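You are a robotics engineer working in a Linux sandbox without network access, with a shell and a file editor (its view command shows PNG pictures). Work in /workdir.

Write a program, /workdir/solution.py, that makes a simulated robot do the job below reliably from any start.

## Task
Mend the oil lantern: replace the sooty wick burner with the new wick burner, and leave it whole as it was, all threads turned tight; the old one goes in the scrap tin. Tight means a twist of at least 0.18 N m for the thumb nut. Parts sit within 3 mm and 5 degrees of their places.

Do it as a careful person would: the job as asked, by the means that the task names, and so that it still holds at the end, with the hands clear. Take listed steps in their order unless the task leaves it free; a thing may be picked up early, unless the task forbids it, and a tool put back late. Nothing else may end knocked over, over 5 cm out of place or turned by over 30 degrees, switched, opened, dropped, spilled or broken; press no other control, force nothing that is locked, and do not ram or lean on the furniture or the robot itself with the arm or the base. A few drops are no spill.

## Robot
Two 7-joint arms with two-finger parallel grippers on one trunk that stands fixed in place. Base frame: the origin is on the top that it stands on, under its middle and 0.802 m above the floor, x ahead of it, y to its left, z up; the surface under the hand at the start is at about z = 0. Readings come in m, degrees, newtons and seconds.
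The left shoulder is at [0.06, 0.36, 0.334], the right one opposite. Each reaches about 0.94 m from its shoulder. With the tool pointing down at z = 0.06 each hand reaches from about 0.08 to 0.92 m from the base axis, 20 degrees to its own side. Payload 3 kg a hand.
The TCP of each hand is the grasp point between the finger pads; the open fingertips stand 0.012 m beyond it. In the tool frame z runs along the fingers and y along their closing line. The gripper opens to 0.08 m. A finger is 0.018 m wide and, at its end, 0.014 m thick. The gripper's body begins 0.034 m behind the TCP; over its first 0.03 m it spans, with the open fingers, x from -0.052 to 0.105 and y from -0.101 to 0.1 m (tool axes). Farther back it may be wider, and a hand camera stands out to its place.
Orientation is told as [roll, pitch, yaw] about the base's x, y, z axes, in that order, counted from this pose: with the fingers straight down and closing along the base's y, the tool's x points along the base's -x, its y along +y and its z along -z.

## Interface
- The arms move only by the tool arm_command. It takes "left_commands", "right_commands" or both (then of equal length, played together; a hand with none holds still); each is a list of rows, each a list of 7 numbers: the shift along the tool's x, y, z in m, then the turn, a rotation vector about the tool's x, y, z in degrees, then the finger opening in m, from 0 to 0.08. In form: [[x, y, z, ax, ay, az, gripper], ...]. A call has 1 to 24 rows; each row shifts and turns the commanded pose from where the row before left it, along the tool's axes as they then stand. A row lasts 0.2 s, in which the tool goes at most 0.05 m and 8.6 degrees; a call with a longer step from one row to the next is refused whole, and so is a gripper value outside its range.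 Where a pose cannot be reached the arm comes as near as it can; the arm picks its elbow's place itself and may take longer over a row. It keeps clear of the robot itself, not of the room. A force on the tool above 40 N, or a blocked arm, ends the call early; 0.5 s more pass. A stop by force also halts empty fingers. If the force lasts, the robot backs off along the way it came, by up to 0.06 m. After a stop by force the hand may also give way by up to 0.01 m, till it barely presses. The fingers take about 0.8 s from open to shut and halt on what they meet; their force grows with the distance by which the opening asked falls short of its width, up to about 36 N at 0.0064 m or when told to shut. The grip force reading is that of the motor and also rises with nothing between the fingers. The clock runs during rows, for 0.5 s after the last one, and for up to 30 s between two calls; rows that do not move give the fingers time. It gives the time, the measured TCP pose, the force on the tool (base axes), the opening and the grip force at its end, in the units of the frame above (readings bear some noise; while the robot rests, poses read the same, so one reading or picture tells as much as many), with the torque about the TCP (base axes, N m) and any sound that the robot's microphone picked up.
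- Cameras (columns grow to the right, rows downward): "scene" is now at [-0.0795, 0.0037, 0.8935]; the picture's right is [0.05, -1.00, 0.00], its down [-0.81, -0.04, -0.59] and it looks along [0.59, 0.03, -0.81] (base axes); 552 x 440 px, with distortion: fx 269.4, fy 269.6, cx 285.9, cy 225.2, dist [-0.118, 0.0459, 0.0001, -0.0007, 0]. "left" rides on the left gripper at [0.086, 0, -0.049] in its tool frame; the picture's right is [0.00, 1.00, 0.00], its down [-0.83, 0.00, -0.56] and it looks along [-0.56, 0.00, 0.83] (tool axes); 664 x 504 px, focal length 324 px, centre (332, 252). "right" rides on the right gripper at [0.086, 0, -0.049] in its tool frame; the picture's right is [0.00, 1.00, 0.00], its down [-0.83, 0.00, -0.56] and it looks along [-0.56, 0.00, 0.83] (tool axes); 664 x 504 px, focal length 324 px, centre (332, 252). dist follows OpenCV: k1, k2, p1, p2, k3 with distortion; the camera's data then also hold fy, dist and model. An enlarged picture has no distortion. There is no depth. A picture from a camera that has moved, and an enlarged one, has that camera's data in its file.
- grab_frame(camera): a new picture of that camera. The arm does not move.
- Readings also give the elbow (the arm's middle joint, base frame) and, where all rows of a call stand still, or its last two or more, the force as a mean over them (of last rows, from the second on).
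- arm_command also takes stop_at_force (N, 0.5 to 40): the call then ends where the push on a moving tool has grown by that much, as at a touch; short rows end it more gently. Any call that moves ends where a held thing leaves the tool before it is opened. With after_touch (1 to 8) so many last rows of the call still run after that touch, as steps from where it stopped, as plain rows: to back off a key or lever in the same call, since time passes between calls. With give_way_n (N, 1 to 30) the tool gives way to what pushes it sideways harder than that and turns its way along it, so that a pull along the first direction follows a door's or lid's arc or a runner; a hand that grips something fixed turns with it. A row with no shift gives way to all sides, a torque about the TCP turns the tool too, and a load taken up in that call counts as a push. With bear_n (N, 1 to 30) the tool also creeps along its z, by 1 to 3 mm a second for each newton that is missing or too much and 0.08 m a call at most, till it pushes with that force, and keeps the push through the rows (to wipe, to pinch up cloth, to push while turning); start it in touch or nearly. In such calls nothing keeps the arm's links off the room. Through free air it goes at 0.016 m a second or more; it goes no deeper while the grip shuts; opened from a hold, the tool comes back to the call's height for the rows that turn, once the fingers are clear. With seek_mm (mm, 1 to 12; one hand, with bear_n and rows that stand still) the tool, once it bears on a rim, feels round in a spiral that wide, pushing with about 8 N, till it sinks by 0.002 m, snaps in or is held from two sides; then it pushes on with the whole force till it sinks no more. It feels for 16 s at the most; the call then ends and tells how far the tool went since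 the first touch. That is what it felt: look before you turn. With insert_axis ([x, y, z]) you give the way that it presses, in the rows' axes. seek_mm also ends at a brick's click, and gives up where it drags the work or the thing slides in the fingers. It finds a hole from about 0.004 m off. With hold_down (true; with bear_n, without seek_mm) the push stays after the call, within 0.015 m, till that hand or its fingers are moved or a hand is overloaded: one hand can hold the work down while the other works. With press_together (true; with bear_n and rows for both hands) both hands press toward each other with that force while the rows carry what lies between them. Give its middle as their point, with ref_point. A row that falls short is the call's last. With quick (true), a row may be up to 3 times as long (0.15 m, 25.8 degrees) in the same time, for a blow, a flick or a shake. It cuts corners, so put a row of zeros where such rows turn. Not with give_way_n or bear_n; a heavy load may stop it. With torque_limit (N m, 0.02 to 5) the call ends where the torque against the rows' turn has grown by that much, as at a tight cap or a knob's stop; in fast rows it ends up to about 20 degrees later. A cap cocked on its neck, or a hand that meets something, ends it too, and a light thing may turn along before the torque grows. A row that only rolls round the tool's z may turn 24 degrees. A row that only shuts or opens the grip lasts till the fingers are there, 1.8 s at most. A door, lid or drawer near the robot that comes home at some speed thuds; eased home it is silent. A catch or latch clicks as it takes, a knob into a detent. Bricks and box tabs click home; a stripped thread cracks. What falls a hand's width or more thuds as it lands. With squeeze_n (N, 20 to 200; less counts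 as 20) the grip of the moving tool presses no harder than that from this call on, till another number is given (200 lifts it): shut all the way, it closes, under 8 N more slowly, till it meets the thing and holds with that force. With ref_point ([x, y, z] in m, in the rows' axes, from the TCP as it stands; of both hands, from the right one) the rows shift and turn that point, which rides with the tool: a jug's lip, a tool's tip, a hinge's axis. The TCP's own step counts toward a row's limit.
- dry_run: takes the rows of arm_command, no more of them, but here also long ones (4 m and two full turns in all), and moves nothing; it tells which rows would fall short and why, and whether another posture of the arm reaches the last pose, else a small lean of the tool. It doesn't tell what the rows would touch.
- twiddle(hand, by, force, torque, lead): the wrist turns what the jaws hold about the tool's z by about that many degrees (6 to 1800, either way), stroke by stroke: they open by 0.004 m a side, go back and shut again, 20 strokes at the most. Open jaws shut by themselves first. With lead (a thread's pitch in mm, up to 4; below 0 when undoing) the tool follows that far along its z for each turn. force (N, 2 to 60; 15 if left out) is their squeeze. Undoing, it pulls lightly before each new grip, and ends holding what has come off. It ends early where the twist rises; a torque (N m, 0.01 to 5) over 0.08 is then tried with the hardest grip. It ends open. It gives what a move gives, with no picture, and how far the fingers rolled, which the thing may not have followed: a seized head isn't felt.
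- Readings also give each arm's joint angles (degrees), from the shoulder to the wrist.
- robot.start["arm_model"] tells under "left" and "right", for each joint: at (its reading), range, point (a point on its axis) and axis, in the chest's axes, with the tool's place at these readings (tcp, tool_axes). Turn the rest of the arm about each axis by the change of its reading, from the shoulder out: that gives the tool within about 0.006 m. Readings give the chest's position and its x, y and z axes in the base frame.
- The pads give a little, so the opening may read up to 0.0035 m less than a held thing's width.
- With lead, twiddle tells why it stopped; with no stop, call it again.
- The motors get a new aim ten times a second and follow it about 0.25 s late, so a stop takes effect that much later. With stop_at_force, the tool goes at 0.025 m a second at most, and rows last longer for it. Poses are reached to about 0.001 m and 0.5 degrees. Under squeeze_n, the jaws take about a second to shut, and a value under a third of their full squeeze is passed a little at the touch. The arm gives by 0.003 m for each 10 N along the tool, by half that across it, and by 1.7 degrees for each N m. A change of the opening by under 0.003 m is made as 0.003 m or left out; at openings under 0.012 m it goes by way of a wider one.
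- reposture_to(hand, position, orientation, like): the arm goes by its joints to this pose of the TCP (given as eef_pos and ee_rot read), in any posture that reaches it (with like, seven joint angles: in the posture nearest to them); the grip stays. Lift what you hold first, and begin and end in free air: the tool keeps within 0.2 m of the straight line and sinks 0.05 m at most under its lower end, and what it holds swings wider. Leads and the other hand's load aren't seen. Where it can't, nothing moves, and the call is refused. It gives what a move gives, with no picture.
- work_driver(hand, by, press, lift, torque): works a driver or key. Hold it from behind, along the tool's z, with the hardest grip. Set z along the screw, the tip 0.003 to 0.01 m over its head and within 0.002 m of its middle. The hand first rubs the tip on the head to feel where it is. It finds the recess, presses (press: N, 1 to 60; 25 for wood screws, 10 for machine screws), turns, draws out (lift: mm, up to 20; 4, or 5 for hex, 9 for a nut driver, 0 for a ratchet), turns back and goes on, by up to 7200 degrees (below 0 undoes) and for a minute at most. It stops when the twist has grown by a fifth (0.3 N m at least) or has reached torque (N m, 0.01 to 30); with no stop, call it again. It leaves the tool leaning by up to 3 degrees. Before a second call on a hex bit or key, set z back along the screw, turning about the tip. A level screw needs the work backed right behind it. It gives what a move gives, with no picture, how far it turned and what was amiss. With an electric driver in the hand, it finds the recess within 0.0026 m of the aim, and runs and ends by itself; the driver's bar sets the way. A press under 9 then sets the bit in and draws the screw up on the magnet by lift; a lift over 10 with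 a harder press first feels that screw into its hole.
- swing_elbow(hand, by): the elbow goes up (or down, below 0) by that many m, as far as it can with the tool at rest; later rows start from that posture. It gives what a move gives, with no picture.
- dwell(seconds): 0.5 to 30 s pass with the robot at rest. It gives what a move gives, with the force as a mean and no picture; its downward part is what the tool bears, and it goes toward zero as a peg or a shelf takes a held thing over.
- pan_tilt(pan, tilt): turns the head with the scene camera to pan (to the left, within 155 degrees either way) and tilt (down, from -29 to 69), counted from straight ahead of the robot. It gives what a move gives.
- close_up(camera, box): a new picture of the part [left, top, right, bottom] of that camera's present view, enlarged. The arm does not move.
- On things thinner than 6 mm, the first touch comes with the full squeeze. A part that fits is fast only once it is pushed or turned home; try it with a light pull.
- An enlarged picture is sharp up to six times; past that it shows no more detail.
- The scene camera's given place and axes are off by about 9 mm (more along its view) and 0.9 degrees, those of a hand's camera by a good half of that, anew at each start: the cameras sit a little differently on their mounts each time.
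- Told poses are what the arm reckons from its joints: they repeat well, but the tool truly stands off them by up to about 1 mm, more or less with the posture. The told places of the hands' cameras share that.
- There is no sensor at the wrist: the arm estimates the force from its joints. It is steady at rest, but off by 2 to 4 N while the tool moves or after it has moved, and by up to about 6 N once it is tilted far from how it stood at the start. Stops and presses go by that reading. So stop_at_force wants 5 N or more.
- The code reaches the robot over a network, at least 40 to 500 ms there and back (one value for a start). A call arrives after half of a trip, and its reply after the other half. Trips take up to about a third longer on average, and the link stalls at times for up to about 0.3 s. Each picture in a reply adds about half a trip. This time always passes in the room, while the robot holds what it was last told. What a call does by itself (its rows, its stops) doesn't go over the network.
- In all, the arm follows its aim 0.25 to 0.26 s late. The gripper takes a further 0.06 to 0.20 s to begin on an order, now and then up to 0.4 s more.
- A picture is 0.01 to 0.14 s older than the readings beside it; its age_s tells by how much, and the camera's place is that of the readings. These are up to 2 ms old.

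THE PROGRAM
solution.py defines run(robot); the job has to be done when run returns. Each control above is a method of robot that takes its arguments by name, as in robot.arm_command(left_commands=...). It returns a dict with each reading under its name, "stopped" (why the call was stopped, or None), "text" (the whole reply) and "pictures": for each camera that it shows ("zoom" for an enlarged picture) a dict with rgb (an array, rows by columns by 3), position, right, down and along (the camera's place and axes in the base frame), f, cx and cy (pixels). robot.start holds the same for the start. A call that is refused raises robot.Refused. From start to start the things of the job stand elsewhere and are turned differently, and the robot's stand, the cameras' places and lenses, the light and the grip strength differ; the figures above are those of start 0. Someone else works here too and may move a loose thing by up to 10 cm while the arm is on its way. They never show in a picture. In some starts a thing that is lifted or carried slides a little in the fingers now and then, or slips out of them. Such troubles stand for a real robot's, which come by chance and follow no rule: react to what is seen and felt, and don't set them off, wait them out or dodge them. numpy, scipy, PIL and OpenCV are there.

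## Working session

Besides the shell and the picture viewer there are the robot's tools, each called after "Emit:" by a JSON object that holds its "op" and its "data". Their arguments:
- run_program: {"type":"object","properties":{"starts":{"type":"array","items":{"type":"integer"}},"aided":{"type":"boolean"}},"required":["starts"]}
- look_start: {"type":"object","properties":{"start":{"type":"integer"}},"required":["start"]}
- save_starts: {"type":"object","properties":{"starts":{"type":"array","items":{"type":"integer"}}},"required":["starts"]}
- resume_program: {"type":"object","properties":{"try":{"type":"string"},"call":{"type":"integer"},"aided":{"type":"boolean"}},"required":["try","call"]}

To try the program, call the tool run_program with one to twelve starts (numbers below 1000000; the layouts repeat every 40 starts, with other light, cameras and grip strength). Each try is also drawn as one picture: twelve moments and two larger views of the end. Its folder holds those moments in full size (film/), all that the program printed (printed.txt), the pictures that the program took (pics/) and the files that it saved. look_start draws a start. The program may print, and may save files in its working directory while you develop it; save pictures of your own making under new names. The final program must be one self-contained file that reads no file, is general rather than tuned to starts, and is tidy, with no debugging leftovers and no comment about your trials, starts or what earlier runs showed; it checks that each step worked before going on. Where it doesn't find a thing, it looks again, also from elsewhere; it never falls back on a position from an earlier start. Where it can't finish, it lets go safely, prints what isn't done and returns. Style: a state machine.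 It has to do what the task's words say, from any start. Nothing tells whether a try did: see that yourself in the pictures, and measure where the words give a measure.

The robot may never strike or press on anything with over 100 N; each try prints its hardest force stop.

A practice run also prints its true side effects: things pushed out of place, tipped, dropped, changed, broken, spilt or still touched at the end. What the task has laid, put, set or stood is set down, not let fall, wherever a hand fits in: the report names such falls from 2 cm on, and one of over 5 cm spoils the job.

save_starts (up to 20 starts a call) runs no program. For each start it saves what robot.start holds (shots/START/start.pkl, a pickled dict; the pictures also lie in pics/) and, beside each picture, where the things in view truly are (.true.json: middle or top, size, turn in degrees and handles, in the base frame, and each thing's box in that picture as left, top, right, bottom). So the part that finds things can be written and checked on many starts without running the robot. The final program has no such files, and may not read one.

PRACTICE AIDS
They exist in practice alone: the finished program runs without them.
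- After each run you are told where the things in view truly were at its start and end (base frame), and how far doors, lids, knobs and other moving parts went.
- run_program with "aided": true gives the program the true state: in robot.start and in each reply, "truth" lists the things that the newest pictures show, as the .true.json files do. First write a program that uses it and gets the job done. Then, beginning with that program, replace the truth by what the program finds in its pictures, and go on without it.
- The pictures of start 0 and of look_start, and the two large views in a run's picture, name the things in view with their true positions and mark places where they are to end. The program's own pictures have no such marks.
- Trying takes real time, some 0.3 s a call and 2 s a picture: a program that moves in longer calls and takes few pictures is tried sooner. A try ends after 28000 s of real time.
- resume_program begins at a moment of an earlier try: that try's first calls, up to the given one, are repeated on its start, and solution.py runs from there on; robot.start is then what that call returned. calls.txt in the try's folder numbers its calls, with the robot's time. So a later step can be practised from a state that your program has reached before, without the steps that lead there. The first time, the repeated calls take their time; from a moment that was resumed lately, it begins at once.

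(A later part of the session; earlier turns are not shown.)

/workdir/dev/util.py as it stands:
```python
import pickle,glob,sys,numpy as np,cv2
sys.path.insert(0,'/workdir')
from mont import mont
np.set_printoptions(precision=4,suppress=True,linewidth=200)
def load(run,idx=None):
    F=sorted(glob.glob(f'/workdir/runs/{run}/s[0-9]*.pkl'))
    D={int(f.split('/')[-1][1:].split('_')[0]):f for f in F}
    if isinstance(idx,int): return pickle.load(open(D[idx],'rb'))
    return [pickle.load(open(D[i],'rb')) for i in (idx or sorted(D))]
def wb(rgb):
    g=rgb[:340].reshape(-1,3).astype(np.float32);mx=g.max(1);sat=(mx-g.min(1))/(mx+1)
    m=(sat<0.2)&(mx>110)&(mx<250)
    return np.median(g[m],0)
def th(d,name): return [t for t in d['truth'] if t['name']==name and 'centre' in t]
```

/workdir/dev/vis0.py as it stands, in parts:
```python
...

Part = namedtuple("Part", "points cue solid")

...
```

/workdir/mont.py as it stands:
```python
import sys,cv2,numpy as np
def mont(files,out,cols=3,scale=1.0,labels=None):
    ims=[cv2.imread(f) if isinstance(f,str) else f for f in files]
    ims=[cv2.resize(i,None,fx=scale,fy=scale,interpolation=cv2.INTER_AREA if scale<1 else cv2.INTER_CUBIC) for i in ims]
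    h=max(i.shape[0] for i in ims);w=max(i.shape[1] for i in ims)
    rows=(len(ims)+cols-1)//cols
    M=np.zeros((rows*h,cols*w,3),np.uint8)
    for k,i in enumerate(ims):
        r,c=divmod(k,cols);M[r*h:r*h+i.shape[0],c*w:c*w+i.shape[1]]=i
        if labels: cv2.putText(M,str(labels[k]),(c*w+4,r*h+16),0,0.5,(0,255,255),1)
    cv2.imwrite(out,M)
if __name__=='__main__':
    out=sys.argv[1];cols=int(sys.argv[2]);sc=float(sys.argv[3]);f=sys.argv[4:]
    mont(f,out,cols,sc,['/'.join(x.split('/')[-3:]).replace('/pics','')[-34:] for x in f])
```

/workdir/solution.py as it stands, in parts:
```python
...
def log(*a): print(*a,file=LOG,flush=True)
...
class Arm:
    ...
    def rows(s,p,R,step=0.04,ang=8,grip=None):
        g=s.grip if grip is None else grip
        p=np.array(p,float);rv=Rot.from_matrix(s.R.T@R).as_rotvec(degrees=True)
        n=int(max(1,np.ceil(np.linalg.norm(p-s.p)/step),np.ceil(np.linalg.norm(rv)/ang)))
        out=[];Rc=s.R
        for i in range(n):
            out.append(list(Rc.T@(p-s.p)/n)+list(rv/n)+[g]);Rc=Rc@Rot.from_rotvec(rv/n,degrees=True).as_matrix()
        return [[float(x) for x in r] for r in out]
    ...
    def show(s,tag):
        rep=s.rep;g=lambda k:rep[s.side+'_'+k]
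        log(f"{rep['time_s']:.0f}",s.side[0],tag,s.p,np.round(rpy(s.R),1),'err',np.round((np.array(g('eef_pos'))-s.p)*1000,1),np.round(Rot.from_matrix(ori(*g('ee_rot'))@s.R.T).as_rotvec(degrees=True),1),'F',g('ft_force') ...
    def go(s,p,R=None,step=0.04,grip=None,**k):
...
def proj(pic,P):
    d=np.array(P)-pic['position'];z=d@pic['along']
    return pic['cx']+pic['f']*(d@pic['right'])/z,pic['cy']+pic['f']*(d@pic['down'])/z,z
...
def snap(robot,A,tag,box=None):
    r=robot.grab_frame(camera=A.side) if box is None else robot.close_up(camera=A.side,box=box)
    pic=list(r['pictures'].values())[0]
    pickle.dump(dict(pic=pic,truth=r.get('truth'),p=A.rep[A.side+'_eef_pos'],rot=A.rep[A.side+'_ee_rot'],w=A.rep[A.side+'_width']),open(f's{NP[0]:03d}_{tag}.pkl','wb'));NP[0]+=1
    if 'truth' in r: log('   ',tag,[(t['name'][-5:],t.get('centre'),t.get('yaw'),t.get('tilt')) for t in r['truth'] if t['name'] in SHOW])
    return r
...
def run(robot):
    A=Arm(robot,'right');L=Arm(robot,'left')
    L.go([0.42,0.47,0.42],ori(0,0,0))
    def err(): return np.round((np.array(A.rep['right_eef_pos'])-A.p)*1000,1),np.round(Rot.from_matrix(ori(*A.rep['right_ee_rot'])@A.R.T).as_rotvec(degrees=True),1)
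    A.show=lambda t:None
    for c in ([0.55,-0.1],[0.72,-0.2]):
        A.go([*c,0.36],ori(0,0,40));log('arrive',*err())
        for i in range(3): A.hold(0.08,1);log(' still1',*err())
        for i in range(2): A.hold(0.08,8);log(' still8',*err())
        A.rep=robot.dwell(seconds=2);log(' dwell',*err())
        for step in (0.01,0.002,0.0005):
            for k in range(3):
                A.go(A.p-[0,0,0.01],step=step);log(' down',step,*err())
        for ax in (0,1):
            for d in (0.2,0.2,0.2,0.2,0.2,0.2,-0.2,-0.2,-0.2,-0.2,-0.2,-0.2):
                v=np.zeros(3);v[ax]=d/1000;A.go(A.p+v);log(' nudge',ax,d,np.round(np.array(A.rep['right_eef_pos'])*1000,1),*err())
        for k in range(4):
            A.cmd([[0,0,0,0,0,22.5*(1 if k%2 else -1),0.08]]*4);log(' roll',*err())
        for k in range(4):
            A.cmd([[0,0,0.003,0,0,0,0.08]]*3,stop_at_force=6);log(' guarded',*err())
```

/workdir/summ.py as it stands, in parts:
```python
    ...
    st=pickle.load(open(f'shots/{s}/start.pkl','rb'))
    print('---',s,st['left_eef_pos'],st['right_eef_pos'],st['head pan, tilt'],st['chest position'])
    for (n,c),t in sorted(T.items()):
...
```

```bash
cd /workdir/dev && cat > core.py <<'E'
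"""Mend the oil lantern: take it apart, swap its wick burner, and put it together again.

The right arm does the work and its hand camera guides it: things are found by fitting the outlines
of their known shapes to the pictures. Lengths are in metres and angles in degrees. A pose is a 4 x 4
matrix; that of a thing lies at the middle of its foot, that of the hand is upright while the fingers
point down, with x the way the camera looks and y along the closing line.
"""
from collections import Counter, namedtuple
from enum import Enum, auto

import cv2
import numpy as np
from numpy.linalg import inv, norm
from scipy.ndimage import gaussian_filter1d
from scipy.spatial.transform import Rotation


class Setback(Exception):
    """A step did not work, so the task in hand has to be taken up afresh."""


# ---------------------------------------------------------------------------------------- geometry

def rigid(shift=(0, 0, 0), turn=(0, 0, 0)):
    pose = np.eye(4)
    pose[:3, :3] = Rotation.from_rotvec(turn, degrees=True).as_matrix()
    pose[:3, 3] = shift
    return pose


def stance(position, yaw=0.0, pitch=0.0, roll=0.0):
    pose = rigid(position)
    pose[:3, :3] = Rotation.from_euler("xyz", (roll, pitch, yaw), degrees=True).as_matrix()
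    return pose


def angles(pose):
    """Yaw, pitch and roll, with the yaw counted along the wrist's range of travel."""
    roll, pitch, yaw = Rotation.from_matrix(pose[:3, :3]).as_euler("xyz", degrees=True)
    return np.array([(yaw + 125) % 360 - 125, pitch, roll])


def yaw_of(pose):
    return angles(pose)[0]


def tilt_of(pose):
    return np.degrees(np.arccos(np.clip(pose[2, 2], -1, 1)))


def raised(pose, height):
    return rigid((0, 0, height)) @ pose


def carry(pose, points):
    return np.asarray(points) @ pose[:3, :3].T + pose[:3, 3]


def unit(angle):
    return np.stack([np.cos(np.radians(angle)), np.sin(np.radians(angle))], -1)


def ticks(reach, step):
    return np.arange(-round(reach / step), round(reach / step) + 1) * step


def lattice(xs, ys, zs=(0.0,)):
    return np.stack(np.meshgrid(xs, ys, zs), -1).reshape(-1, 3)


# ------------------------------------------------------------------------------------------ shapes
# A shape is a list of convex parts. A part's cue names what sets it off from its surroundings
# ("-" for the lack of it, None for a part that only hides others); a flat mark is not solid.

Part = namedtuple("Part", "points cue solid")


def lathe(cue, *profile, x=0.0):
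    ring = unit(np.arange(0, 360, 7.5))
    points = [np.c_[ring * radius + (x, 0), np.full(len(ring), z)] for radius, z in profile]
    return Part(np.vstack(points), cue, len(profile) > 1)


def block(cue, half_x, half_y, low, high, rounding=0.0):
    corners = lattice((rounding - half_x, half_x - rounding), (rounding - half_y, half_y - rounding), (low, high))
    if rounding:
        corners = np.vstack([corners + (*rounding * way, 0) for way in unit(np.arange(0, 360, 30))])
    return Part(corners, cue, True)


def placed(shape, pose, seen=True):
    return [Part(carry(pose, part.points), part.cue if seen else None, part.solid) for part in shape]


LEVEL = 0.01  # top of the work board
POST_X, POST_TOP, STUD_TOP, PLATE_TOP, DECK = 0.052, 0.1405, 0.156, 0.1444, 0.04
BASE_RADIUS = 0.068
THREAD_LENGTH, THREAD_PITCH = 0.006, 0.001
TIN_FLOOR, TIN_RIM, TIN_RADIUS = 0.004, 0.03, 0.08
BOARD_HALF = np.array([0.185, 0.45])

BOARD = [block("grey", *BOARD_HALF, -0.001, 0.0)]
TIN = [block("red", 0.065, 0.05, 0.0, TIN_RIM, rounding=0.01)]
FRAME = [lathe("green", (0.0677, 0.028), (0.058, DECK)), lathe("-light", (0.0283, 0.0483))]
FRAME += [lathe("green", (0.00495, DECK), (0.00495, POST_TOP), x=x) for x in (-POST_X, POST_X)]
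SOCKET = [lathe("light", (0.0151, 0.0503)), lathe("-light", (0.0112, 0.0503))]


def stud(foot, x):
    return lathe("-green", (0.00295, foot), (0.00295, STUD_TOP - 0.001), (0.002, STUD_TOP), x=x)


def burner(body, wick):
    return [lathe(body, (0.0104, 0.0), (0.0104, 0.01)),
            lathe(body, (0.0159, 0.0101), (0.0159, 0.0257), (0.005, 0.0336)),
            lathe(wick, (0.0042, 0.0336), (0.0042, 0.0455))]


# grip: height of the TCP over the foot; width: the opening while it is held; gap: the opening to take it
Kind = namedtuple("Kind", "shape radius height grip width gap squeeze")

NUT = Kind([lathe("gold", (0.0055, 0.0), (0.0055, 0.004)), lathe("gold", (0.01258, 0.004), (0.01258, 0.0152)),
            lathe("light", (0.01258, 0.0152)), lathe("-light", (0.00325, 0.0152))],
           0.013, 0.015, 0.015, 0.0245, 0.036, 200)
HOOD = Kind([block("green", 0.06585, 0.02885, 0.0, 0.0039), lathe("green", (0.016, 0.004), (0.016, 0.03)),
             lathe("green", (0.0191, 0.0314), (0.0191, 0.0334), (0.012, 0.037), (0.004, 0.039))],
            0.072, 0.039, 0.0275, 0.037, 0.052, 200)
CHIMNEY = Kind([lathe("glass", (0.0271, 0.0), (0.0271, 0.1)), lathe("light", (0.0271, 0.1)),
                lathe("-light", (0.0245, 0.1))],
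               0.028, 0.1, 0.091, 0.054, 0.08, 20)
NEW_BURNER = Kind(burner("gold", "-gold"), 0.016, 0.046, 0.0235, 0.0305, 0.048, 200)
OLD_BURNER = NEW_BURNER._replace(shape=burner("soot", "soot"))


# ------------------------------------------------------------------------------------------ vision

CUES = {
    "gold": lambda r, g, b, v: np.clip(np.minimum(1.5 * g - 0.5 * r - b, r - b) / v / 0.3, 0, 1),
    "green": lambda r, g, b, v: np.clip((g - np.maximum(r, b)) / v / 0.12, 0, 1),
    "red": lambda r, g, b, v: np.clip((r - 2 * g + b) / v / 0.4, 0, 1),
    "grey": lambda r, g, b, v: np.clip(1.4 - (v - 0.08 - np.minimum(np.minimum(r, g), b)) / v / 0.25, 0, 1),
    "glass": lambda r, g, b, v: np.clip((2 * g - r - b) / v / 0.1, -0.3, 1),
    "soot": lambda r, g, b, v: np.clip((0.75 - v) / 0.3, 0, 1) * np.clip(1.5 - abs(2 * g - r - b) / v / 0.15, 0, 1),
    "light": lambda r, g, b, v: np.log(v) / 0.5,
}


def sample(image, pixels):
    pixels = pixels.astype(np.float32)
    return cv2.remap(image, pixels[..., 0], pixels[..., 1], cv2.INTER_LINEAR, borderMode=cv2.BORDER_REPLICATE)


def grey_of(picture):
    """The colour that the camera gives to the grey board."""
    colours = picture["rgb"][:2 * len(picture["rgb"]) // 3].reshape(-1, 3).astype(float)
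    top = colours.max(1)
    plain = (top - colours.min(1) < 0.2 * top) & (top > np.median(top)) & (top < 252)
    return np.median(colours[plain] if plain.any() else colours, 0)


class Hull:
    """The outline of a convex part in a picture."""

    def __init__(self, pixels):
        self.order = cv2.convexHull(pixels.astype(np.float32), returnPoints=False).ravel()
        self.corners = pixels[self.order]
        sides = np.roll(self.corners, -1, 0) - self.corners
        self.lengths = norm(sides, axis=1) + 1e-9
        self.normals = sides[:, ::-1] * (1, -1) / self.lengths[:, None]

    def covers(self, pixels):
        return (pixels @ self.normals.T - (self.corners * self.normals).sum(1)).max(1) < 2

    def spread(self, points):
        """Points of the part, evenly spread along this outline, with their normals in the picture."""
        ends = np.cumsum(self.lengths)
        count = int(np.clip(ends[-1] / 4, 12, 150))
        along = (np.arange(count) + 0.5) * ends[-1] / count
        side = np.searchsorted(ends, along)
        share = ((ends[side] - along) / self.lengths[side])[:, None]
        corners = points[self.order]
        return share * corners[side] + (1 - share) * np.roll(corners, -1, 0)[side], self.normals[side]


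class View:
    """A picture with its camera. Screens are the outlines of things close in front of the lens."""

    def __init__(self, picture, mount, grey):
        self.told = rigid(picture["position"])
        axes = np.column_stack([picture[name] for name in ("right", "down", "along")])
        self.told[:3, :3] = Rotation.from_matrix(axes).as_matrix()
        self.camera = self.told @ mount
        self.focal = picture["f"]
        self.centre = np.array([picture["cx"], picture["cy"]]) - 0.5
        self.rgb = (picture["rgb"] / grey).astype(np.float32)
        self.size = np.array(self.rgb.shape[1::-1])
        self.screens = []
        self.cues = {}

    def local(self, points):
        return (points - self.camera[:3, 3]) @ self.camera[:3, :3]

    def pixels(self, points):
        local = self.local(points)
        return self.centre + self.focal * local[..., :2] / np.maximum(local[..., 2:], 0.01)

    def screen(self, points):
        self.screens.append(Hull(self.pixels(points)))

    def shows(self, pixels):
        shown = ((pixels > 3) & (pixels < self.size - 4)).all(1)
        for hull in self.screens:
            shown &= ~hull.covers(pixels)
        return shown

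    def cue(self, name, blur=0.7):
        if (name, blur) not in self.cues:
            if name.startswith("-"):
                image = -self.cue(name[1:], blur)
            elif blur > 0.7:
                image = cv2.GaussianBlur(self.cue(name), (0, 0), blur)
            else:
                r, g, b = cv2.split(cv2.GaussianBlur(self.rgb, (0, 0), blur))
                image = CUES[name](r, g, b, np.maximum(np.maximum(r, g), b) + 0.08)
            self.cues[name, blur] = image
        return self.cues[name, blur]

    def outline(self, shape, pose):
        """Yields the cue, points and picture normals of each stretch of outline that should show."""
        hulls = [Hull(self.pixels(carry(pose, part.points))) for part in shape]
        for part, hull in zip(shape, hulls):
            if part.cue is None:
                continue
            points, normals = hull.spread(part.points)
            pixels = self.pixels(carry(pose, points))
            shown = self.shows(pixels)
            for other, other_hull in zip(shape, hulls):
                if other.solid and other is not part:
                    in_front = other.points[:, 2].max() > points[:, 2] + 1e-4
                    shown &= ~(other_hull.covers(pixels) & (in_front | (other.cue == part.cue)))
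            if shown.any():
                yield part.cue, points[shown], normals[shown]

    def edges(self, cue, pixels, normals, span):
        """How far along each normal the best edge with that cue lies, and whether there is one."""
        steps = ticks(span + 3, 0.5)
        lines = pixels[:, None] + steps[:, None] * normals[:, None]
        level = sample(self.cue(cue), lines)
        if cue == "glass":
            slope = -gaussian_filter1d(level, 3, axis=1, order=1)
        else:
            slope = norm(gaussian_filter1d(sample(self.rgb, lines), 1.4, axis=1, order=1), axis=2)
        before, here, after, offsets = slope[:, 4:-6], slope[:, 5:-5], slope[:, 6:-4], steps[5:-5]
        fall = level[:, :-10] - level[:, 10:]
        is_edge = (here >= before) & (here > after) & (fall > 0.25)
        score = is_edge * np.minimum(fall, 0.8) * np.sqrt(abs(here)) / (1 + (offsets / span) ** 2)
        best = np.arange(len(pixels)), score.argmax(1)
        bend = np.minimum(before[best] - 2 * here[best] + after[best], -1e-9)
        return offsets[best[1]] + 0.25 * np.clip((before[best] - after[best]) / bend, -1, 1), score[best] > 0

    def contrast(self, shape, pose, shifts, blur):
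        """How well the shape stands out from the picture at each of these shifts of its pose, 0 to 1."""
        total, count = np.zeros(len(shifts)), 10
        for cue, points, normals in self.outline(shape, pose):
            pixels = self.pixels(carry(pose, points[::2]) + shifts[:, None])
            image, step = self.cue(cue, blur), 1.5 * blur * normals[::2]
            total += np.clip(2 * (sample(image, pixels - step) - sample(image, pixels + step)), 0, 1).sum(1)
            count += len(step)
        return total / count


# Slack is how far a fit may shift and turn a pose along and about its own axes.
STANDING = (0.02, 0.02, 0, 0, 0, 0)
TURNING = (0.02, 0.02, 0, 0, 0, 10)
RISING = (0.02, 0.02, 0.02, 0, 0, 0)
FIXED = (0, 0, 0, 0, 0, 0)

Sighting = namedtuple("Sighting", "pose quality")


def fit(views, shape, pose, slack, spans=(8, 5, 3, 2), mount_slack=FIXED):
    """Fits the shape's outline to the edges in the views; the quality is the share of it that meets one.

    With mount_slack, the place of the camera on the hand is fitted too and the views are put right.
    """
    scale = np.r_[slack, mount_slack] * np.tile(np.repeat((1, np.pi / 180), 3), 2)
    gone = np.zeros(12)
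    for span in spans:
        slopes, misses, count = [np.zeros((0, 12))], [np.zeros(0)], 10
        for view in views:
            for cue, points, normals in view.outline(shape, pose):
                world = carry(pose, points)
                offsets, seen = view.edges(cue, view.pixels(world), normals, span)
                local = view.local(world)
                depth = local[:, 2:]
                pull = view.focal / depth * np.c_[normals, -(normals * local[:, :2] / depth).sum(1)]
                own = pull @ view.camera[:3, :3].T @ pose[:3, :3]
                slopes.append(np.c_[own, np.cross(points, own), -pull, -np.cross(local, pull)][seen] * scale)
                misses.append(offsets[seen])
                count += len(points)
        slopes, misses = np.vstack(slopes), np.concatenate(misses)
        step = np.zeros(12)
        for width in (span, span / 2, span / 4, span / 4):
            weighted = slopes.T / (1 + ((misses - slopes @ step) / width) ** 2) ** 2 / span
            step = np.linalg.solve(weighted @ slopes + np.eye(12), weighted @ misses - gone)
        gone += step
        change = step * scale
        pose = pose @ rigid(change[:3], np.degrees(change[3:6]))
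        for view in views:
            view.camera = view.camera @ rigid(change[6:9], np.degrees(change[9:]))
    return Sighting(pose, np.sum(abs(misses - slopes @ step) < 1.2) / count)


def locate(views, shape, guesses, shifts, slack, blur=3):
    """Tries every guess at every shift, and fits the shape from the likeliest of them."""
    ranked = []
    for guess in guesses:
        scores = sum(view.contrast(shape, guess, shifts, blur) for view in views)
        ranked.append((scores.max(), rigid(shifts[scores.argmax()]) @ guess))
    ranked.sort(key=lambda entry: -entry[0])
    spans = (4 * blur, 2 * blur, 4, 3, 2)
    return max((fit(views, shape, pose, slack, spans) for _, pose in ranked[:4]), key=lambda seen: seen.quality)


def search(views, shape, places, yaws=None, blur=3):
    """Seeks an upright shape within 0.05 m of any of these places."""
    guesses = [stance(place, yaw) for place in places for yaw in ((0,) if yaws is None else yaws)]
    offsets = ticks(0.05, blur / 700)
    return locate(views, shape, guesses, lattice(offsets, offsets), STANDING if yaws is None else TURNING, blur)


# --------------------------------------------------------------------------------------------- arm

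TOOL_AXES = np.array([-1, 1, -1])
FULLY_OPEN = 0.08


class Hand:
    """Moves one hand, and keeps count of the pose that it was last told to take (its aim)."""

    def __init__(self, robot, side):
        self.robot, self.side, self.reply = robot, side, robot.start
        self.aim = self.pose
        self.gap = FULLY_OPEN
        self.rows = []

    def reading(self, name):
        return np.array(self.reply[f"{self.side}_{name}"])

    @property
    def pose(self):
        return stance(self.reading("eef_pos"), *self.reading("ee_rot")[::-1])

    def row(self, shift=(0, 0, 0), turn=(0, 0, 0)):
        shift, turn = np.round(shift, 4), np.round(turn, 2)
        self.rows.append([*map(float, shift * TOOL_AXES), *map(float, turn * TOOL_AXES), self.gap])
        self.aim = self.aim @ rigid(shift, turn)

    def row_to(self, pose):
        step = inv(self.aim) @ pose
        self.row(step[:3, 3], Rotation.from_matrix(step[:3, :3]).as_rotvec(degrees=True))

    def send(self, **options):
        """Plays the rows that were lined up; tells whether the call was stopped."""
        rows, self.rows = self.rows, []
        self.reply = self.robot.arm_command(**{f"{self.side}_commands": rows}, **options)
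        stopped = self.reply["stopped"]
        if stopped and "rows line" in stopped:
            self.aim[2, 3] = self.pose[2, 3]
        if (stopped and "rows line" not in stopped) or norm((self.aim - self.pose)[:3, 3]) > 0.0025:
            self.aim = self.pose
        return bool(stopped)

    def move(self, target, pace=0.04, **options):
        """Goes straight to the target, easing in and out; tells whether it was stopped on the way."""
        for _ in range(4):
            start = np.r_[self.aim[:3, 3], angles(self.aim)]
            way = np.r_[target[:3, 3], angles(target)] - start
            count = max(norm(way[:3]) / pace, norm(way[3:]) / 7.5)
            part = 1 / max(np.ceil(count / 20), 1)
            shares = np.r_[1, 2, np.full(int(count * part), 3), 2, 1] if count > 0.5 else np.ones(1)
            for share in np.cumsum(shares)[:23] / shares[:23].sum():
                point = start + share * part * way
                self.row_to(stance(point[:3], *point[3:]))
            self.row()
            if self.send(**options):
                return True
            if norm((self.aim - target)[:3, 3]) < 0.0005 and part == 1:
                return False
        raise Setback("the hand does not get to where it should")

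    def grip(self, gap, **options):
        self.gap = gap
        self.row()
        self.row()
        self.send(**options)
        return float(self.reading("width"))

    def roll(self, angle, step=22.5, **options):
        count = int(np.ceil(abs(angle) / step - 1e-6))
        for _ in range(count):
            self.row(turn=(0, 0, angle / count))
        self.row()
        return self.send(**options)


def hand_points(gap):
    """Points on the underside of the hand, in its own frame."""
    fingers = lattice((-0.009, 0.009), np.outer((-1, 1), (gap / 2, gap / 2 + 0.02)).ravel(), (-0.012,))
    body = lattice((-0.032, 0, 0.032), ticks(0.104, 0.013), (0.034,))
    spine = lattice(np.arange(-0.11, 0.053, 0.0135), (-0.016, 0.016), (0.034,))
    return np.vstack([fingers, body, spine])


def finger_faces(gap):
    """The sides of the two fingers that face the camera, in the hand's frame."""
    face = np.array([(0, -0.012), (0.014, -0.012), (0.07, 0.04), (0.03, 0.04), (0, 0.012)]) + (gap / 2, 0)
    return [np.c_[np.full(len(face), -0.009), face * (side, 1)] for side in (-1, 1)]


# --------------------------------------------------------------------------------------------- job

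class State(Enum):
    SURVEY = auto()
    CALIBRATE = auto()
    TAKE_STOCK = auto()
    NEXT_TASK = auto()
    UNSCREW = auto()
    TAKE_OFF = auto()
    PICK_UP = auto()
    PARK = auto()
    SCRAP = auto()
    FIT = auto()
    SCREW_DOWN = auto()
    INSPECT = auto()
    GIVE_UP = auto()
    DONE = auto()


class Thing:
    """A part of the lantern. Its seat is its place there; pose is where it was last seen when loose."""

    def __init__(self, name, kind, seat, fitted=True):
        self.name, self.kind, self.seat, self.fitted = name, kind, rigid(seat), fitted
        self.pose = None
        self.spot = None
        self.rise = 0.0


Task = namedtuple("Task", "thing goal")
Obstacle = namedtuple("Obstacle", "xy radius top")

SURVEY_PLACES = [(0.47, -0.33, 0.42), (0.47, -0.15, 0.42), (0.47, 0.03, 0.42)]
IDLE_PLACE = (0.42, 0.47, 0.42)
REACH = 0.79  # from the shoulder, with the fingers straight down
STROKE = 90
MAX_SETBACKS = 6


class Job:
    def __init__(self, robot):
        self.robot = robot
        self.hand = Hand(robot, "right")
        self.shoulder = np.add(robot.start["chest position"], robot.start["arm_model"]["right"]["point"][0])[:2]
        self.mount, self.grey = np.eye(4), np.full(3, 180.0)
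        self.lens = inv(self.hand.pose) @ View(robot.start["pictures"]["right"], self.mount, self.grey).told
        self.board = self.lantern = self.tin = None
        self.overview = []
        self.clutter = np.zeros((0, 2))
        self.held, self.grasp = None, None

        self.nuts = [Thing(f"{which} thumb nut", NUT, (x, 0, PLATE_TOP))
                     for which, x in (("first", -POST_X), ("second", POST_X))]
        self.hood = Thing("hood", HOOD, (0, 0, POST_TOP))
        self.chimney = Thing("chimney", CHIMNEY, (0, 0, DECK))
        self.old = Thing("sooty burner", OLD_BURNER, (0, 0, DECK))
        self.new = Thing("new burner", NEW_BURNER, (0, 0, DECK), fitted=False)
        self.things = [*self.nuts, self.hood, self.chimney, self.old, self.new]
        self.tasks = [Task(thing, State.PARK) for thing in (*self.nuts, self.hood, self.chimney)]
        self.tasks += [Task(self.old, State.SCRAP)]
        self.tasks += [Task(thing, State.FIT) for thing in (self.new, self.chimney, self.hood, *self.nuts)]

    def run(self):
        state, setbacks = State.SURVEY, Counter()
        while state is not State.DONE:
            try:
                state = getattr(self, state.name.lower())()
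            except (Setback, self.robot.Refused) as trouble:
                print(f"{state.name}: {trouble}")
                self.hand.rows = []
                setbacks[len(self.tasks)] += 1
                if state is State.GIVE_UP:
                    state = State.DONE
                elif setbacks[len(self.tasks)] > MAX_SETBACKS:
                    state = State.GIVE_UP
                else:
                    state = State.SURVEY if self.new.pose is None else State.NEXT_TASK

    # ---- looking

    def look(self):
        view = View(self.robot.grab_frame(camera="right")["pictures"]["right"], self.mount, self.grey)
        for face in finger_faces(float(self.hand.reading("width"))):
            view.screen(carry(view.told @ inv(self.lens), face))
        return view

    def look_over_table(self):
        views = []
        for place in sorted(SURVEY_PLACES, key=lambda place: norm(place - self.hand.aim[:3, 3])):
            self.travel(stance(place))
            views.append(self.look())
        return views

    def all_over_board(self):
        return carry(self.board, lattice(ticks(0.15, 0.1), ticks(0.4, 0.1)))

    def lantern_shape(self):
        shape = FRAME + ([] if self.old.fitted or self.new.fitted else SOCKET)
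        for nut in self.nuts:
            if not nut.fitted:
                shape.append(stud(PLATE_TOP if self.hood.fitted else POST_TOP, nut.seat[0, 3]))
        for thing in self.things:
            if thing.fitted:
                shape += placed(thing.kind.shape, raised(thing.seat, thing.rise), thing not in (self.old, self.chimney))
        return shape

    def see_lantern(self, view):
        """Brings the lantern's pose up to date; tells how far it was off."""
        shape, before = self.lantern_shape(), self.lantern
        offsets = ticks(0.006, 0.002)
        guesses = [before @ stance((0, 0, 0), turn) for turn in (-4, 0, 4)]
        seen = fit([view], shape, before, TURNING, spans=(4, 3, 2))
        if seen.quality < 0.6:
            other = locate([view], shape, guesses, lattice(offsets, offsets), TURNING, blur=2)
            seen = max(seen, other, key=lambda sighting: sighting.quality)
        if seen.quality < 0.4:
            self.lantern_lost = True
            raise Setback("the lantern is not where it was")
        self.lantern = seen.pose
        return norm((seen.pose - before)[:2, 3])

    def see_held(self, view):
        """Measures how the held thing sits in the fingers, then screens it off in the view."""
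        thing, hand = self.held, view.told @ inv(self.lens)
        guesses = [hand @ stance((0, 0, 0), pitch=pitch) @ self.grasp for pitch in (-6, -3, 0, 3, 6)]
        shifts = lattice(ticks(0.006, 0.001), (0,), ticks(0.009, 0.001)) @ hand[:3, :3].T
        slack = (0.001, 0.005, 0.005, 3, 1, 3) if thing is self.hood else (0.005, 0.001, 0.005, 0.3, 2, 0)
        screens, view.screens = view.screens, view.screens[:2]
        seen = locate([view], thing.kind.shape, guesses, shifts, slack, blur=2)
        if seen.quality < 0.3:
            raise Setback(f"cannot make out the {thing.name} in the fingers")
        self.grasp = inv(hand) @ seen.pose
        for part in thing.kind.shape:
            view.screen(carry(seen.pose, part.points))

    def find(self, thing):
        """Looks for a loose thing, first around its last place and then all over the board."""
        yaws = None if thing is not self.hood else yaw_of(thing.pose) + ticks(90, 10)
        place = np.r_[thing.pose[:2, 3], LEVEL]
        self.travel(self.leaning((*place[:2], self.travel_height()), self.best_yaw(place, thing)))
        view = self.look()
        seen = search([view], thing.kind.shape, [place], yaws)
        if seen.quality < 0.45:
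            seen = search([view], thing.kind.shape, place + lattice(ticks(0.1, 0.1), ticks(0.1, 0.1)), yaws)
        if seen.quality < 0.45:
            seen = search(self.look_over_table(), thing.kind.shape, self.all_over_board(), yaws)
        if seen.quality < 0.35:
            raise Setback(f"cannot find the {thing.name}")
        thing.pose = seen.pose

    # ---- room to move

    def obstacles(self, but=None):
        found = [Obstacle(self.lantern[:2, 3], BASE_RADIUS, LEVEL + DECK)]
        for x in (-POST_X, POST_X):
            found.append(Obstacle(carry(self.lantern, (x, 0, 0))[:2], 0.006, LEVEL + STUD_TOP))
        for thing in self.things:
            pose = self.lantern @ thing.seat if thing.fitted else thing.pose
            if thing not in (but, self.held) and pose is not None:
                found.append(Obstacle(pose[:2, 3], thing.kind.radius, pose[2, 3] + thing.kind.height))
        if but is not self.old:
            found.append(Obstacle(self.tin[:2, 3], TIN_RADIUS, LEVEL + TIN_RIM))
        return found

    def clearance(self, pose, thing):
        """The room that the open hand has at this pose. Whatever stands behind the board counts as a slope."""
        points = carry(pose, hand_points(thing.kind.gap))
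        room = (carry(inv(self.board), points)[:, 0] + BOARD_HALF[0] + 0.5 * points[:, 2]).min()
        for xy, radius, top in self.obstacles(but=thing):
            room = min(room, np.maximum(norm(points[:, :2] - xy, axis=1) - radius, 10 * (points[:, 2] - top)).min())
        return room

    def bearing(self, place):
        return np.degrees(np.arctan2(*(place[:2] - self.shoulder)[::-1]))

    def best_yaw(self, foot, thing, yaws=None, sweep=0):
        """Of these yaws and their opposites, the one that suits the wrist and leaves the hand most room."""
        bearing = self.bearing(foot)
        yaws = bearing + ticks(90, 10) if yaws is None else np.add.outer(yaws, (-360, -180, 0, 180, 360)).ravel()
        yaws = [yaw for yaw in yaws if max(bearing - 105, -115) + sweep <= yaw <= min(bearing + 195, 225) - sweep]
        place = np.add(foot, (0, 0, thing.kind.grip))
        return max(yaws, key=lambda yaw: min(self.clearance(stance(place, yaw), thing), 0.025)
                   - 2e-5 * abs(yaw - bearing))

    def leaning(self, place, yaw):
        """A pose of the hand, with the fingers leaning outward where it cannot get there upright."""
        away = place[:2] - self.shoulder
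        lean = np.clip((norm(away) - REACH) * 250, 0, 25)
        return rigid(place, lean * np.r_[away[1], -away[0], 0] / norm(away)) @ stance((0, 0, 0), yaw)

    def free_spot(self, thing):
        """A place on the board for this thing, with room for the hand there and at its neighbours."""
        cells = carry(self.board, lattice(np.arange(0.09 - BOARD_HALF[0], BOARD_HALF[0] - 0.05, 0.01), ticks(0.4, 0.01)))
        xy, own = cells[:, :2], thing.kind
        taken = [Obstacle(self.lantern[:2, 3], BASE_RADIUS, LEVEL + STUD_TOP),
                 Obstacle(self.tin[:2, 3], TIN_RADIUS, LEVEL + TIN_RIM)]
        for other in self.things:
            place = other.spot if other.fitted or other.pose is None else other.pose[:3, 3]
            if other is not thing and place is not None:
                taken.append(Obstacle(place[:2], other.kind.radius, LEVEL + other.kind.height))
        room = np.minimum(REACH - 0.02 - norm(xy - self.shoulder, axis=1),
                          (BOARD_HALF - abs(carry(inv(self.board), cells)[:, :2])).min(1) - own.radius - 0.025)
        for other, radius, top in taken:
            apart = max(radius + own.radius + 0.04, (0.12 + radius) * (top > 0.06), (0.12 + own.radius) * (own.height > 0.05))
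            room = np.minimum(room, norm(xy - other, axis=1) - apart)
        if len(self.clutter):
            room = np.minimum(room, norm(xy[:, None] - self.clutter, axis=2).min(1) - own.radius - 0.03)
        return cells[np.argmax(np.minimum(room, 0.005) - 0.02 * norm(xy - self.lantern[:2, 3], axis=1))]

    # ---- moving

    def travel_height(self):
        hang = -self.grasp[2, 3] if self.held else 0.012
        return LEVEL + (POST_TOP + HOOD.height if self.hood.fitted else STUD_TOP) + 0.025 + hang

    def go(self, target, pace=0.04, **options):
        stopped = self.hand.move(target, min(pace, 0.02) if self.held else pace, **options)
        self.check_grip()
        if stopped:
            raise Setback("the hand was stopped on its way")

    def travel(self, target):
        """Goes up, across over the top of the lantern, and down to the target."""
        height = self.travel_height()
        if self.hand.aim[2, 3] < height - 0.002:
            self.go(raised(self.hand.aim, height - self.hand.aim[2, 3]))
        self.go(raised(target, max(height - target[2, 3], 0)))
        if target[2, 3] < height:
            self.go(target)

    def check_grip(self):
        if self.held and abs(self.hand.reading("width") - self.held.kind.width) > 0.006:
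            thing, self.held = self.held, None
            thing.pose = self.hand.pose @ self.grasp
            raise Setback(f"the {thing.name} slipped out of the fingers")

    def close_on(self, thing, pose, target):
        """Lowers the open hand round the thing at this pose and takes hold of it."""
        self.go(target, 0.005, stop_at_force=8)
        if abs(self.hand.grip(0.0, squeeze_n=thing.kind.squeeze) - thing.kind.width) > 0.004:
            self.hand.grip(thing.kind.gap)
            raise Setback(f"the fingers did not close on the {thing.name}")
        self.now_holding(thing, pose)

    def now_holding(self, thing, pose):
        if thing is not self.hood:
            pose = stance(pose[:3, 3], yaw_of(self.hand.pose))
        self.held, self.grasp = thing, inv(self.hand.pose) @ pose
        thing.fitted = False

    def lift(self):
        self.go(raised(self.hand.aim, 0.02), 0.002, stop_at_force=12)
        self.go(raised(self.hand.aim, self.travel_height() - self.hand.aim[2, 3]), 0.01)

    def lower(self, target):
        """Lowers the held thing till it bears; tells how far above the target that was."""
        for _ in range(3):
            self.hand.move(raised(target, -0.003), 0.0015, stop_at_force=5)
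            self.check_grip()
            short = self.hand.pose[2, 3] - target[2, 3]
            if short < 0.002 or self.hand.reading("ft_force")[2] > 3:
                break
        return short

    def let_go(self):
        thing, self.held = self.held, None
        self.hand.grip(thing.kind.gap)
        self.go(raised(self.hand.aim, thing.kind.height - thing.kind.grip + 0.03), 0.01)

    def holding_at(self, pose, yaw):
        """The pose of the hand, at about this yaw, that brings the held thing to that upright pose."""
        return stance(pose[:3, 3], yaw + yaw_of(self.grasp)) @ inv(self.grasp)

    def seat_of(self, thing):
        return self.lantern @ raised(thing.seat, thing.rise)

    def seat_yaw(self, thing):
        """The yaw at which the hand gets at a thing on the lantern, past the posts and the knob."""
        offsets = {HOOD: (90,), CHIMNEY: (-40, 40)}
        turns = (90,) if thing is self.hood else (0,) if thing.kind is NUT else (-35, 35)
        return self.best_yaw(self.seat_of(thing)[:3, 3], thing, yaw_of(self.lantern) + np.array(turns),
                             sweep=STROKE / 2 * (thing.kind is NUT))

    def hover_at_seat(self, thing, turn=0):
        """Brings the hand over a thing's seat and checks where the lantern is; gives the yaw to work at."""
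        for _ in range(3):
            yaw = self.seat_yaw(thing) + turn
            self.travel(stance((*self.seat_of(thing)[:2, 3], self.travel_height()), yaw))
            view = self.look()
            if self.held:
                self.see_held(view)
            if self.see_lantern(view) < 0.004:
                return self.seat_yaw(thing) + turn
        raise Setback("the lantern does not keep still")

    # ---- states

    def survey(self):
        Hand(self.robot, "left").move(stance(IDLE_PLACE))
        self.travel(stance(SURVEY_PLACES[0]))
        self.grey = grey_of(self.robot.grab_frame(camera="right")["pictures"]["right"])
        self.overview = self.look_over_table()
        guesses = [stance((x, y, LEVEL), yaw) for x in (0.52, 0.62, 0.72) for y in ticks(0.2, 0.1) - 0.15 for yaw in ticks(12, 3)]
        board = locate(self.overview, BOARD, guesses, lattice(ticks(0.05, 0.01), ticks(0.05, 0.01)), TURNING, blur=5)
        self.board = board.pose
        lantern = search(self.overview[1:2], self.lantern_shape(), self.all_over_board(), np.arange(-20, 160, 15), blur=5)
        if board.quality < 0.1 or lantern.quality < 0.3:
            raise Setback("cannot find the lantern on the board")
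        self.lantern = lantern.pose
        return State.CALIBRATE

    def calibrate(self):
        """Finds where the camera really sits on the hand, from views of the lantern all round."""
        views = []
        for yaw, aside, height in ((-20, 0.06, 0.29), (40, -0.06, 0.29), (110, 0.06, 0.27), (190, -0.05, 0.27),
                                   (160, 0, 0.23), (85, 0, 0.23), (10, 0, 0.23)):
            self.travel(stance((*self.lantern[:2, 3] + aside * unit(yaw + 90), height), yaw))
            views.append(self.look())
            if len(views) == 1:
                self.lantern = search(views, self.lantern_shape(), [self.lantern[:3, 3]], yaw_of(self.lantern) + ticks(10, 5)).pose
        seen = fit(views, self.lantern_shape(), self.lantern, TURNING, (30, 30, 20, 15, 10, 6, 4, 3, 2, 2), (0.01,) * 3 + (1,) * 3)
        if seen.quality < 0.5:
            raise Setback("the views of the lantern do not agree")
        self.lantern, self.mount = seen.pose, inv(views[0].told) @ views[0].camera
        return State.TAKE_STOCK

    def take_stock(self):
        views = self.overview
        for view in views:
            view.camera = view.told @ self.mount
        self.board = fit(views, BOARD, self.board, TURNING, (12, 8, 4, 2)).pose
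        cells = carry(self.board, lattice(ticks(BOARD_HALF[0] - 0.015, 0.005), ticks(BOARD_HALF[1] - 0.015, 0.005)))
        bare = np.zeros(len(cells), bool)
        for view in views:
            pixels = view.pixels(cells)
            bare |= view.shows(pixels) & (sample(view.cue("grey"), pixels[:, None])[:, 0] > 0.7)
            for part in self.lantern_shape():
                view.screen(carry(self.lantern, part.points))
        tin = search(views, TIN, self.all_over_board(), np.arange(0, 180, 15), blur=5)
        new = search(views, NEW_BURNER.shape, self.all_over_board())
        if tin.quality < 0.3 or new.quality < 0.3:
            raise Setback("cannot find the scrap tin and the new burner")
        self.tin, self.new.pose, self.clutter = tin.pose, new.pose, cells[~bare, :2]
        for thing in (self.chimney, self.hood, *self.nuts):
            thing.spot = self.free_spot(thing)
        return State.NEXT_TASK

    def next_task(self):
        if not self.tasks:
            return State.INSPECT
        thing, goal = self.tasks[0]
        if self.held:
            return goal
        if not thing.fitted:
            return State.PICK_UP
        if thing.kind is NUT:
            return State.SCREW_DOWN if goal is State.FIT else State.UNSCREW
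        return State.TAKE_OFF

    def centre_on(self, nut, turn):
        """Measures the nut on its stud and brings the open fingers round it, at this turn from the line of the posts."""
        for _ in range(3):
            view = self.look()
            self.see_lantern(view)
            seen = fit([view], NUT.shape, self.seat_of(nut), RISING, (10, 6, 3, 2))
            if seen.quality < 0.4:
                raise Setback(f"cannot make out the {nut.name} on its stud")
            nut.rise = seen.pose[2, 3] - (self.lantern @ nut.seat)[2, 3]
            target = stance(seen.pose[:3, 3] + (0, 0, NUT.grip), self.seat_yaw(nut) + turn)
            far = self.hand.aim[2, 3] - target[2, 3] > 0.01
            self.go(target, 0.005, **({"stop_at_force": 8} if far else {}))
            if not far:
                return seen.pose

    def stroke(self, nut, angle, **options):
        if abs(self.hand.grip(0.0, squeeze_n=NUT.squeeze) - NUT.width) > 0.004:
            raise Setback(f"the fingers did not close on the {nut.name}")
        return self.hand.roll(angle, **options)

    def unscrew(self):
        nut = self.tasks[0].thing
        self.hand.grip(NUT.gap)
        self.hover_at_seat(nut, -STROKE / 2)
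        spare = 0
        for _ in range(40):
            pose = self.centre_on(nut, -STROKE / 2)
            self.stroke(nut, STROKE)
            spare += nut.rise > THREAD_LENGTH - 0.0007
            if spare > 4:
                self.now_holding(nut, pose)
                self.lift()
                return State.PARK
            self.hand.grip(NUT.gap)
            self.hand.roll(-STROKE)
        raise Setback(f"the {nut.name} does not come loose")

    def take_off(self):
        thing, goal = self.tasks[0]
        self.hand.grip(thing.kind.gap)
        yaw = self.hover_at_seat(thing)
        seat = self.seat_of(thing)
        self.close_on(thing, seat, stance(seat[:3, 3] + (0, 0, thing.kind.grip), yaw))
        self.lift()
        return goal

    def pick_up(self):
        thing, goal = self.tasks[0]
        kind = thing.kind
        self.travel(raised(self.hand.aim, max(self.travel_height() - self.hand.aim[2, 3], 0)))
        self.hand.grip(kind.gap)
        self.find(thing)
        across = [yaw_of(thing.pose) + 90] if thing is self.hood else None
        yaw = self.best_yaw(thing.pose[:3, 3], thing, across)
        self.travel(self.leaning(thing.pose[:3, 3] + (0, 0, kind.height + 0.035), yaw))
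        seen = fit([self.look()], kind.shape, thing.pose, TURNING if across else STANDING, (12, 8, 5, 3, 2))
        if seen.quality < 0.35:
            raise Setback(f"the {thing.name} is not where it was")
        thing.pose = seen.pose
        self.close_on(thing, thing.pose, self.leaning(thing.pose[:3, 3] + (0, 0, kind.grip), yaw))
        self.lift()
        return goal

    def set_down(self, place, yaw):
        thing = self.held
        self.go(raised(self.holding_at(rigid(place), yaw), 0.03))
        self.see_held(self.look())
        target = self.holding_at(rigid(place), yaw)
        self.go(raised(target, 0.008), 0.005, stop_at_force=8)
        if self.lower(target) > 0.004:
            raise Setback(f"something is in the way of the {thing.name}")
        thing.pose = stance(place, yaw_of(self.hand.pose @ self.grasp))
        self.let_go()

    def park(self):
        thing = self.held
        yaw = self.best_yaw(thing.spot, thing)
        self.travel(stance((*thing.spot[:2], self.travel_height()), yaw))
        self.set_down(thing.spot, yaw)
        self.tasks.pop(0)
        return State.NEXT_TASK

    def scrap(self):
        yaw = self.best_yaw(self.tin[:3, 3], self.old, [yaw_of(self.tin) + 90])
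        self.travel(self.leaning((*self.tin[:2, 3], self.travel_height()), yaw))
        view = self.look()
        self.see_held(view)
        seen = search([view], TIN, self.tin[:3, 3] + lattice(ticks(0.1, 0.1), ticks(0.1, 0.1)), np.arange(0, 180, 15), blur=5)
        if seen.quality < 0.3:
            raise Setback("cannot find the scrap tin")
        self.tin = seen.pose
        yaw = self.best_yaw(self.tin[:3, 3], self.old, [yaw_of(self.tin) + 90])
        floor = self.tin[:3, 3] + (0, 0, TIN_FLOOR)
        target = self.leaning(floor - (0, 0, self.grasp[2, 3]), yaw)
        self.travel(raised(target, 0.035))
        self.go(raised(target, 0.012), 0.005, stop_at_force=8)
        if self.lower(target) > 0.008:
            raise Setback("something is in the way of the sooty burner")
        self.old.pose = stance(floor)
        self.let_go()
        self.tasks.pop(0)
        return State.NEXT_TASK

    def fit(self):
        thing = self.held
        is_nut = thing.kind is NUT
        thing.rise = THREAD_LENGTH * is_nut
        turn = STROKE / 2 * is_nut
        self.hover_at_seat(thing, turn)
        lead_in = {self.new: 0.01, self.chimney: 0.008, self.hood: STUD_TOP - POST_TOP}.get(thing, 0.0056)
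        for _ in range(4):
            target = self.holding_at(self.seat_of(thing), self.seat_yaw(thing) + turn)
            self.go(raised(target, lead_in + 0.012), 0.005, stop_at_force=8)
            view = self.look()
            self.see_held(view)
            self.see_lantern(view)
            target = self.holding_at(self.seat_of(thing), self.seat_yaw(thing) + turn)
            self.go(raised(target, lead_in + 0.003), 0.003)
            if self.lower(target) < 0.003:
                break
        else:
            raise Setback(f"the {thing.name} does not go into its place")
        thing.fitted = True
        if is_nut:
            self.held = None
            self.hand.roll(-STROKE)
            self.hand.grip(NUT.gap)
            self.hand.roll(STROKE)
            return State.SCREW_DOWN
        self.let_go()
        self.tasks.pop(0)
        return State.NEXT_TASK

    def screw_down(self):
        nut = self.tasks[0].thing
        if norm(self.hand.aim[:3, 3] - self.seat_of(nut)[:3, 3]) > 0.025:
            self.hand.grip(NUT.gap)
            self.hover_at_seat(nut, STROKE / 2)
        for _ in range(45):
            self.centre_on(nut, STROKE / 2)
            near = nut.rise < 0.0012
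            start = yaw_of(self.hand.pose)
            stopped = self.stroke(nut, -STROKE, step=5 if near else 22.5, torque_limit=0.25)
            if stopped and near:
                self.robot.dwell(seconds=1)
                self.hand.roll(-8, step=2)
                self.hand.grip(NUT.gap)
                self.go(raised(self.hand.aim, 0.04), 0.01)
                nut.rise = 0.0
                self.tasks.pop(0)
                return State.NEXT_TASK
            self.hand.grip(NUT.gap)
            self.hand.roll(start - yaw_of(self.hand.aim))
        raise Setback(f"the {nut.name} does not tighten")

    def inspect(self):
        self.travel(stance((*self.lantern[:2, 3], 0.27), yaw_of(self.lantern) - 90))
        self.see_lantern(self.look())
        self.travel(stance(SURVEY_PLACES[0]))
        print("The lantern is mended.")
        return State.DONE

    def give_up(self):
        for thing, goal in self.tasks:
            print(f"Not done: {goal.name.lower()} the {thing.name}.")
        return State.DONE


def run(robot):
    Job(robot).run()
E
cat > hook.py <<'E'


# ======== dev hooks ========
import pickle as _pk, time as _tm, traceback as _tb
np.set_printoptions(precision=4, suppress=True, linewidth=220)
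_LOG = open('log.txt', 'w')
_S = dict(n=0, truth=None, recs=[], t=0.0)
def _log(*a): print(*a, file=_LOG, flush=True)
_print = print
def print(*a, **k):
    _print(*a, **k)
    if 'file' not in k: _print('!!!!', *a, file=_LOG, flush=True)
def _fmt(p): return f"({p[0,3]*1000:.1f},{p[1,3]*1000:.1f},{p[2,3]*1000:.1f}) y{angles(p)[0]:.1f} p{angles(p)[1]:.1f} r{angles(p)[2]:.1f}"
_SH = {'lantern base': 'L', 'new wick burner': 'new', 'glass chimney': 'ch', 'lantern hood': 'hd', 'thumb nut': 'n', 'sooty wick burner': 'old', 'scrap tin': 'tin'}
class _Proxy:
    def __init__(s, r): s._r = r; s.start = r.start; s.Refused = r.Refused; s.last = {}
    def __getattr__(s, name):
        f = getattr(s._r, name)
        def call(**k):
            rep = f(**k); _S['n'] += 1
            if name in ('grab_frame', 'close_up'):
                for p in rep['pictures'].values(): p['n'] = _S['n']
                if 'truth' in rep:
                    _log(f"#{_S['n']} T", ' '.join(f"{_SH[t['name']]}({t['centre'][0]*1000:.0f},{t['centre'][1]*1000:.0f},{t['foot_top_z'][0]*1000:.0f} y{t['yaw']:.0f}{' t%d' % t['tilt'] if t['tilt'] else ''})" for t in rep['truth'] if t['name'] in _SH and 'centre' in t))
                else: _log(f"#{_S['n']} pic")
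            else:
                _S['t'] = rep['time_s']
                if name != 'arm_command': _log(f"#{_S['n']} {name} {k} F{rep.get('right_mean force')} T{rep['right_wrist_torque']}")
            return rep
        return call
_vi = View.__init__
def _view_init(s, picture, mount, grey):
    _vi(s, picture, mount, grey); s.n = picture.get('n', 0); s.grey = grey
View.__init__ = _view_init
_send = Hand.send
def _send2(s, **o):
    aim = s.aim.copy(); n = len(s.rows); r = _send(s, **o); rep = s.reply
    extra = ' | '.join(l for l in rep['text'].split('\n') if not l.startswith(('chest', 'head', 'left', 'right', 'time')))
    _log(f"#{_S['n']} {rep['time_s']:.0f}s {s.side[0]} {n}r {_fmt(aim)} e{np.round((s.pose-aim)[:3,3]*1000,1)} {np.round(angles(s.pose)-angles(aim),1)} F{s.reading('ft_force')} Tz{s.reading('wrist_torque')[2]} w{s.reading('width')*1000:.1f}/{s.gap*1000:.0f} {o or ''} {extra[:150]}")
    return r
Hand.send = _send2
_depth = [0]
def _wrapfit(f, name):
    def g(views, shape, *a, **k):
        _depth[0] += 1; t0 = _tm.process_time()
        try: r = f(views, shape, *a, **k)
        finally: _depth[0] -= 1
        if not _depth[0]:
            who = _tb.extract_stack()[-2].name
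            _log(f"    [{len(_S['recs'])}] {who}.{name} {[v.n for v in views]} {_fmt(r.pose)} q{r.quality:.2f} {_tm.process_time()-t0:.1f}s")
            _S['recs'].append(dict(who=who, name=name, views=[dict(n=v.n, camera=v.camera, told=v.told, grey=v.grey, screens=[h.corners for h in v.screens]) for v in views], shape=[tuple(p) for p in shape], args=a, kw=k, pose=r.pose, q=r.quality))
        return r
    return g
fit = _wrapfit(fit, 'fit'); locate = _wrapfit(locate, 'locate'); search = _wrapfit(search, 'search')
def _wrapstate(name):
    f = getattr(Job, name)
    def g(s):
        _log(f"== {name.upper()} {s.tasks[0].thing.name if s.tasks else ''} t={_S['t']:.0f} call {_S['n']}")
        r = f(s)
        if name == 'calibrate': _log('mount', _fmt(s.mount))
        if name == 'take_stock': _log('spots', [t.spot for t in s.things], 'clutter', len(s.clutter))
        return r
    setattr(Job, name, g)
for _st in State:
    if _st is not State.DONE: _wrapstate(_st.name.lower())
_sh = Job.see_held
def _sh2(s, *a, **k):
    r = _sh(s, *a, **k); _log('      grasp', _fmt(s.grasp)); return r
Job.see_held = _sh2
def run(robot):
    try: Job(_Proxy(robot)).run()
    except Exception:
        _log(_tb.format_exc()); raise
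    finally: _pk.dump(_S['recs'], open('recs.pkl', 'wb'))
E
cat > mk.sh <<'E'
#!/bin/sh
cd /workdir/dev && cat core.py hook.py > ../solution.py && python3 -m py_compile ../solution.py && echo built
E
chmod +x mk.sh && ./mk.sh
cat > t_survey.py <<'E'
# offline check of survey / take_stock on the saved survey views
from core import *
import core,time
from util import *
class R: pass
for s in (4,2,16,26,35,9,25,37):
    S=load(f'017_start{s}');r=R();r.start=pickle.load(open(f'../shots/{s}/start.pkl','rb'));r.Refused=ValueError
    J=Job(r);it=iter([0,0,1,2,3,4,5,6,7,8,9])
    r.grab_frame=lambda camera:{'pictures':{'right':S[next(it)]['pic']}}
    J.travel=lambda t:None;core.Hand.move=lambda *a,**k:None
    t0=time.time()
    try:
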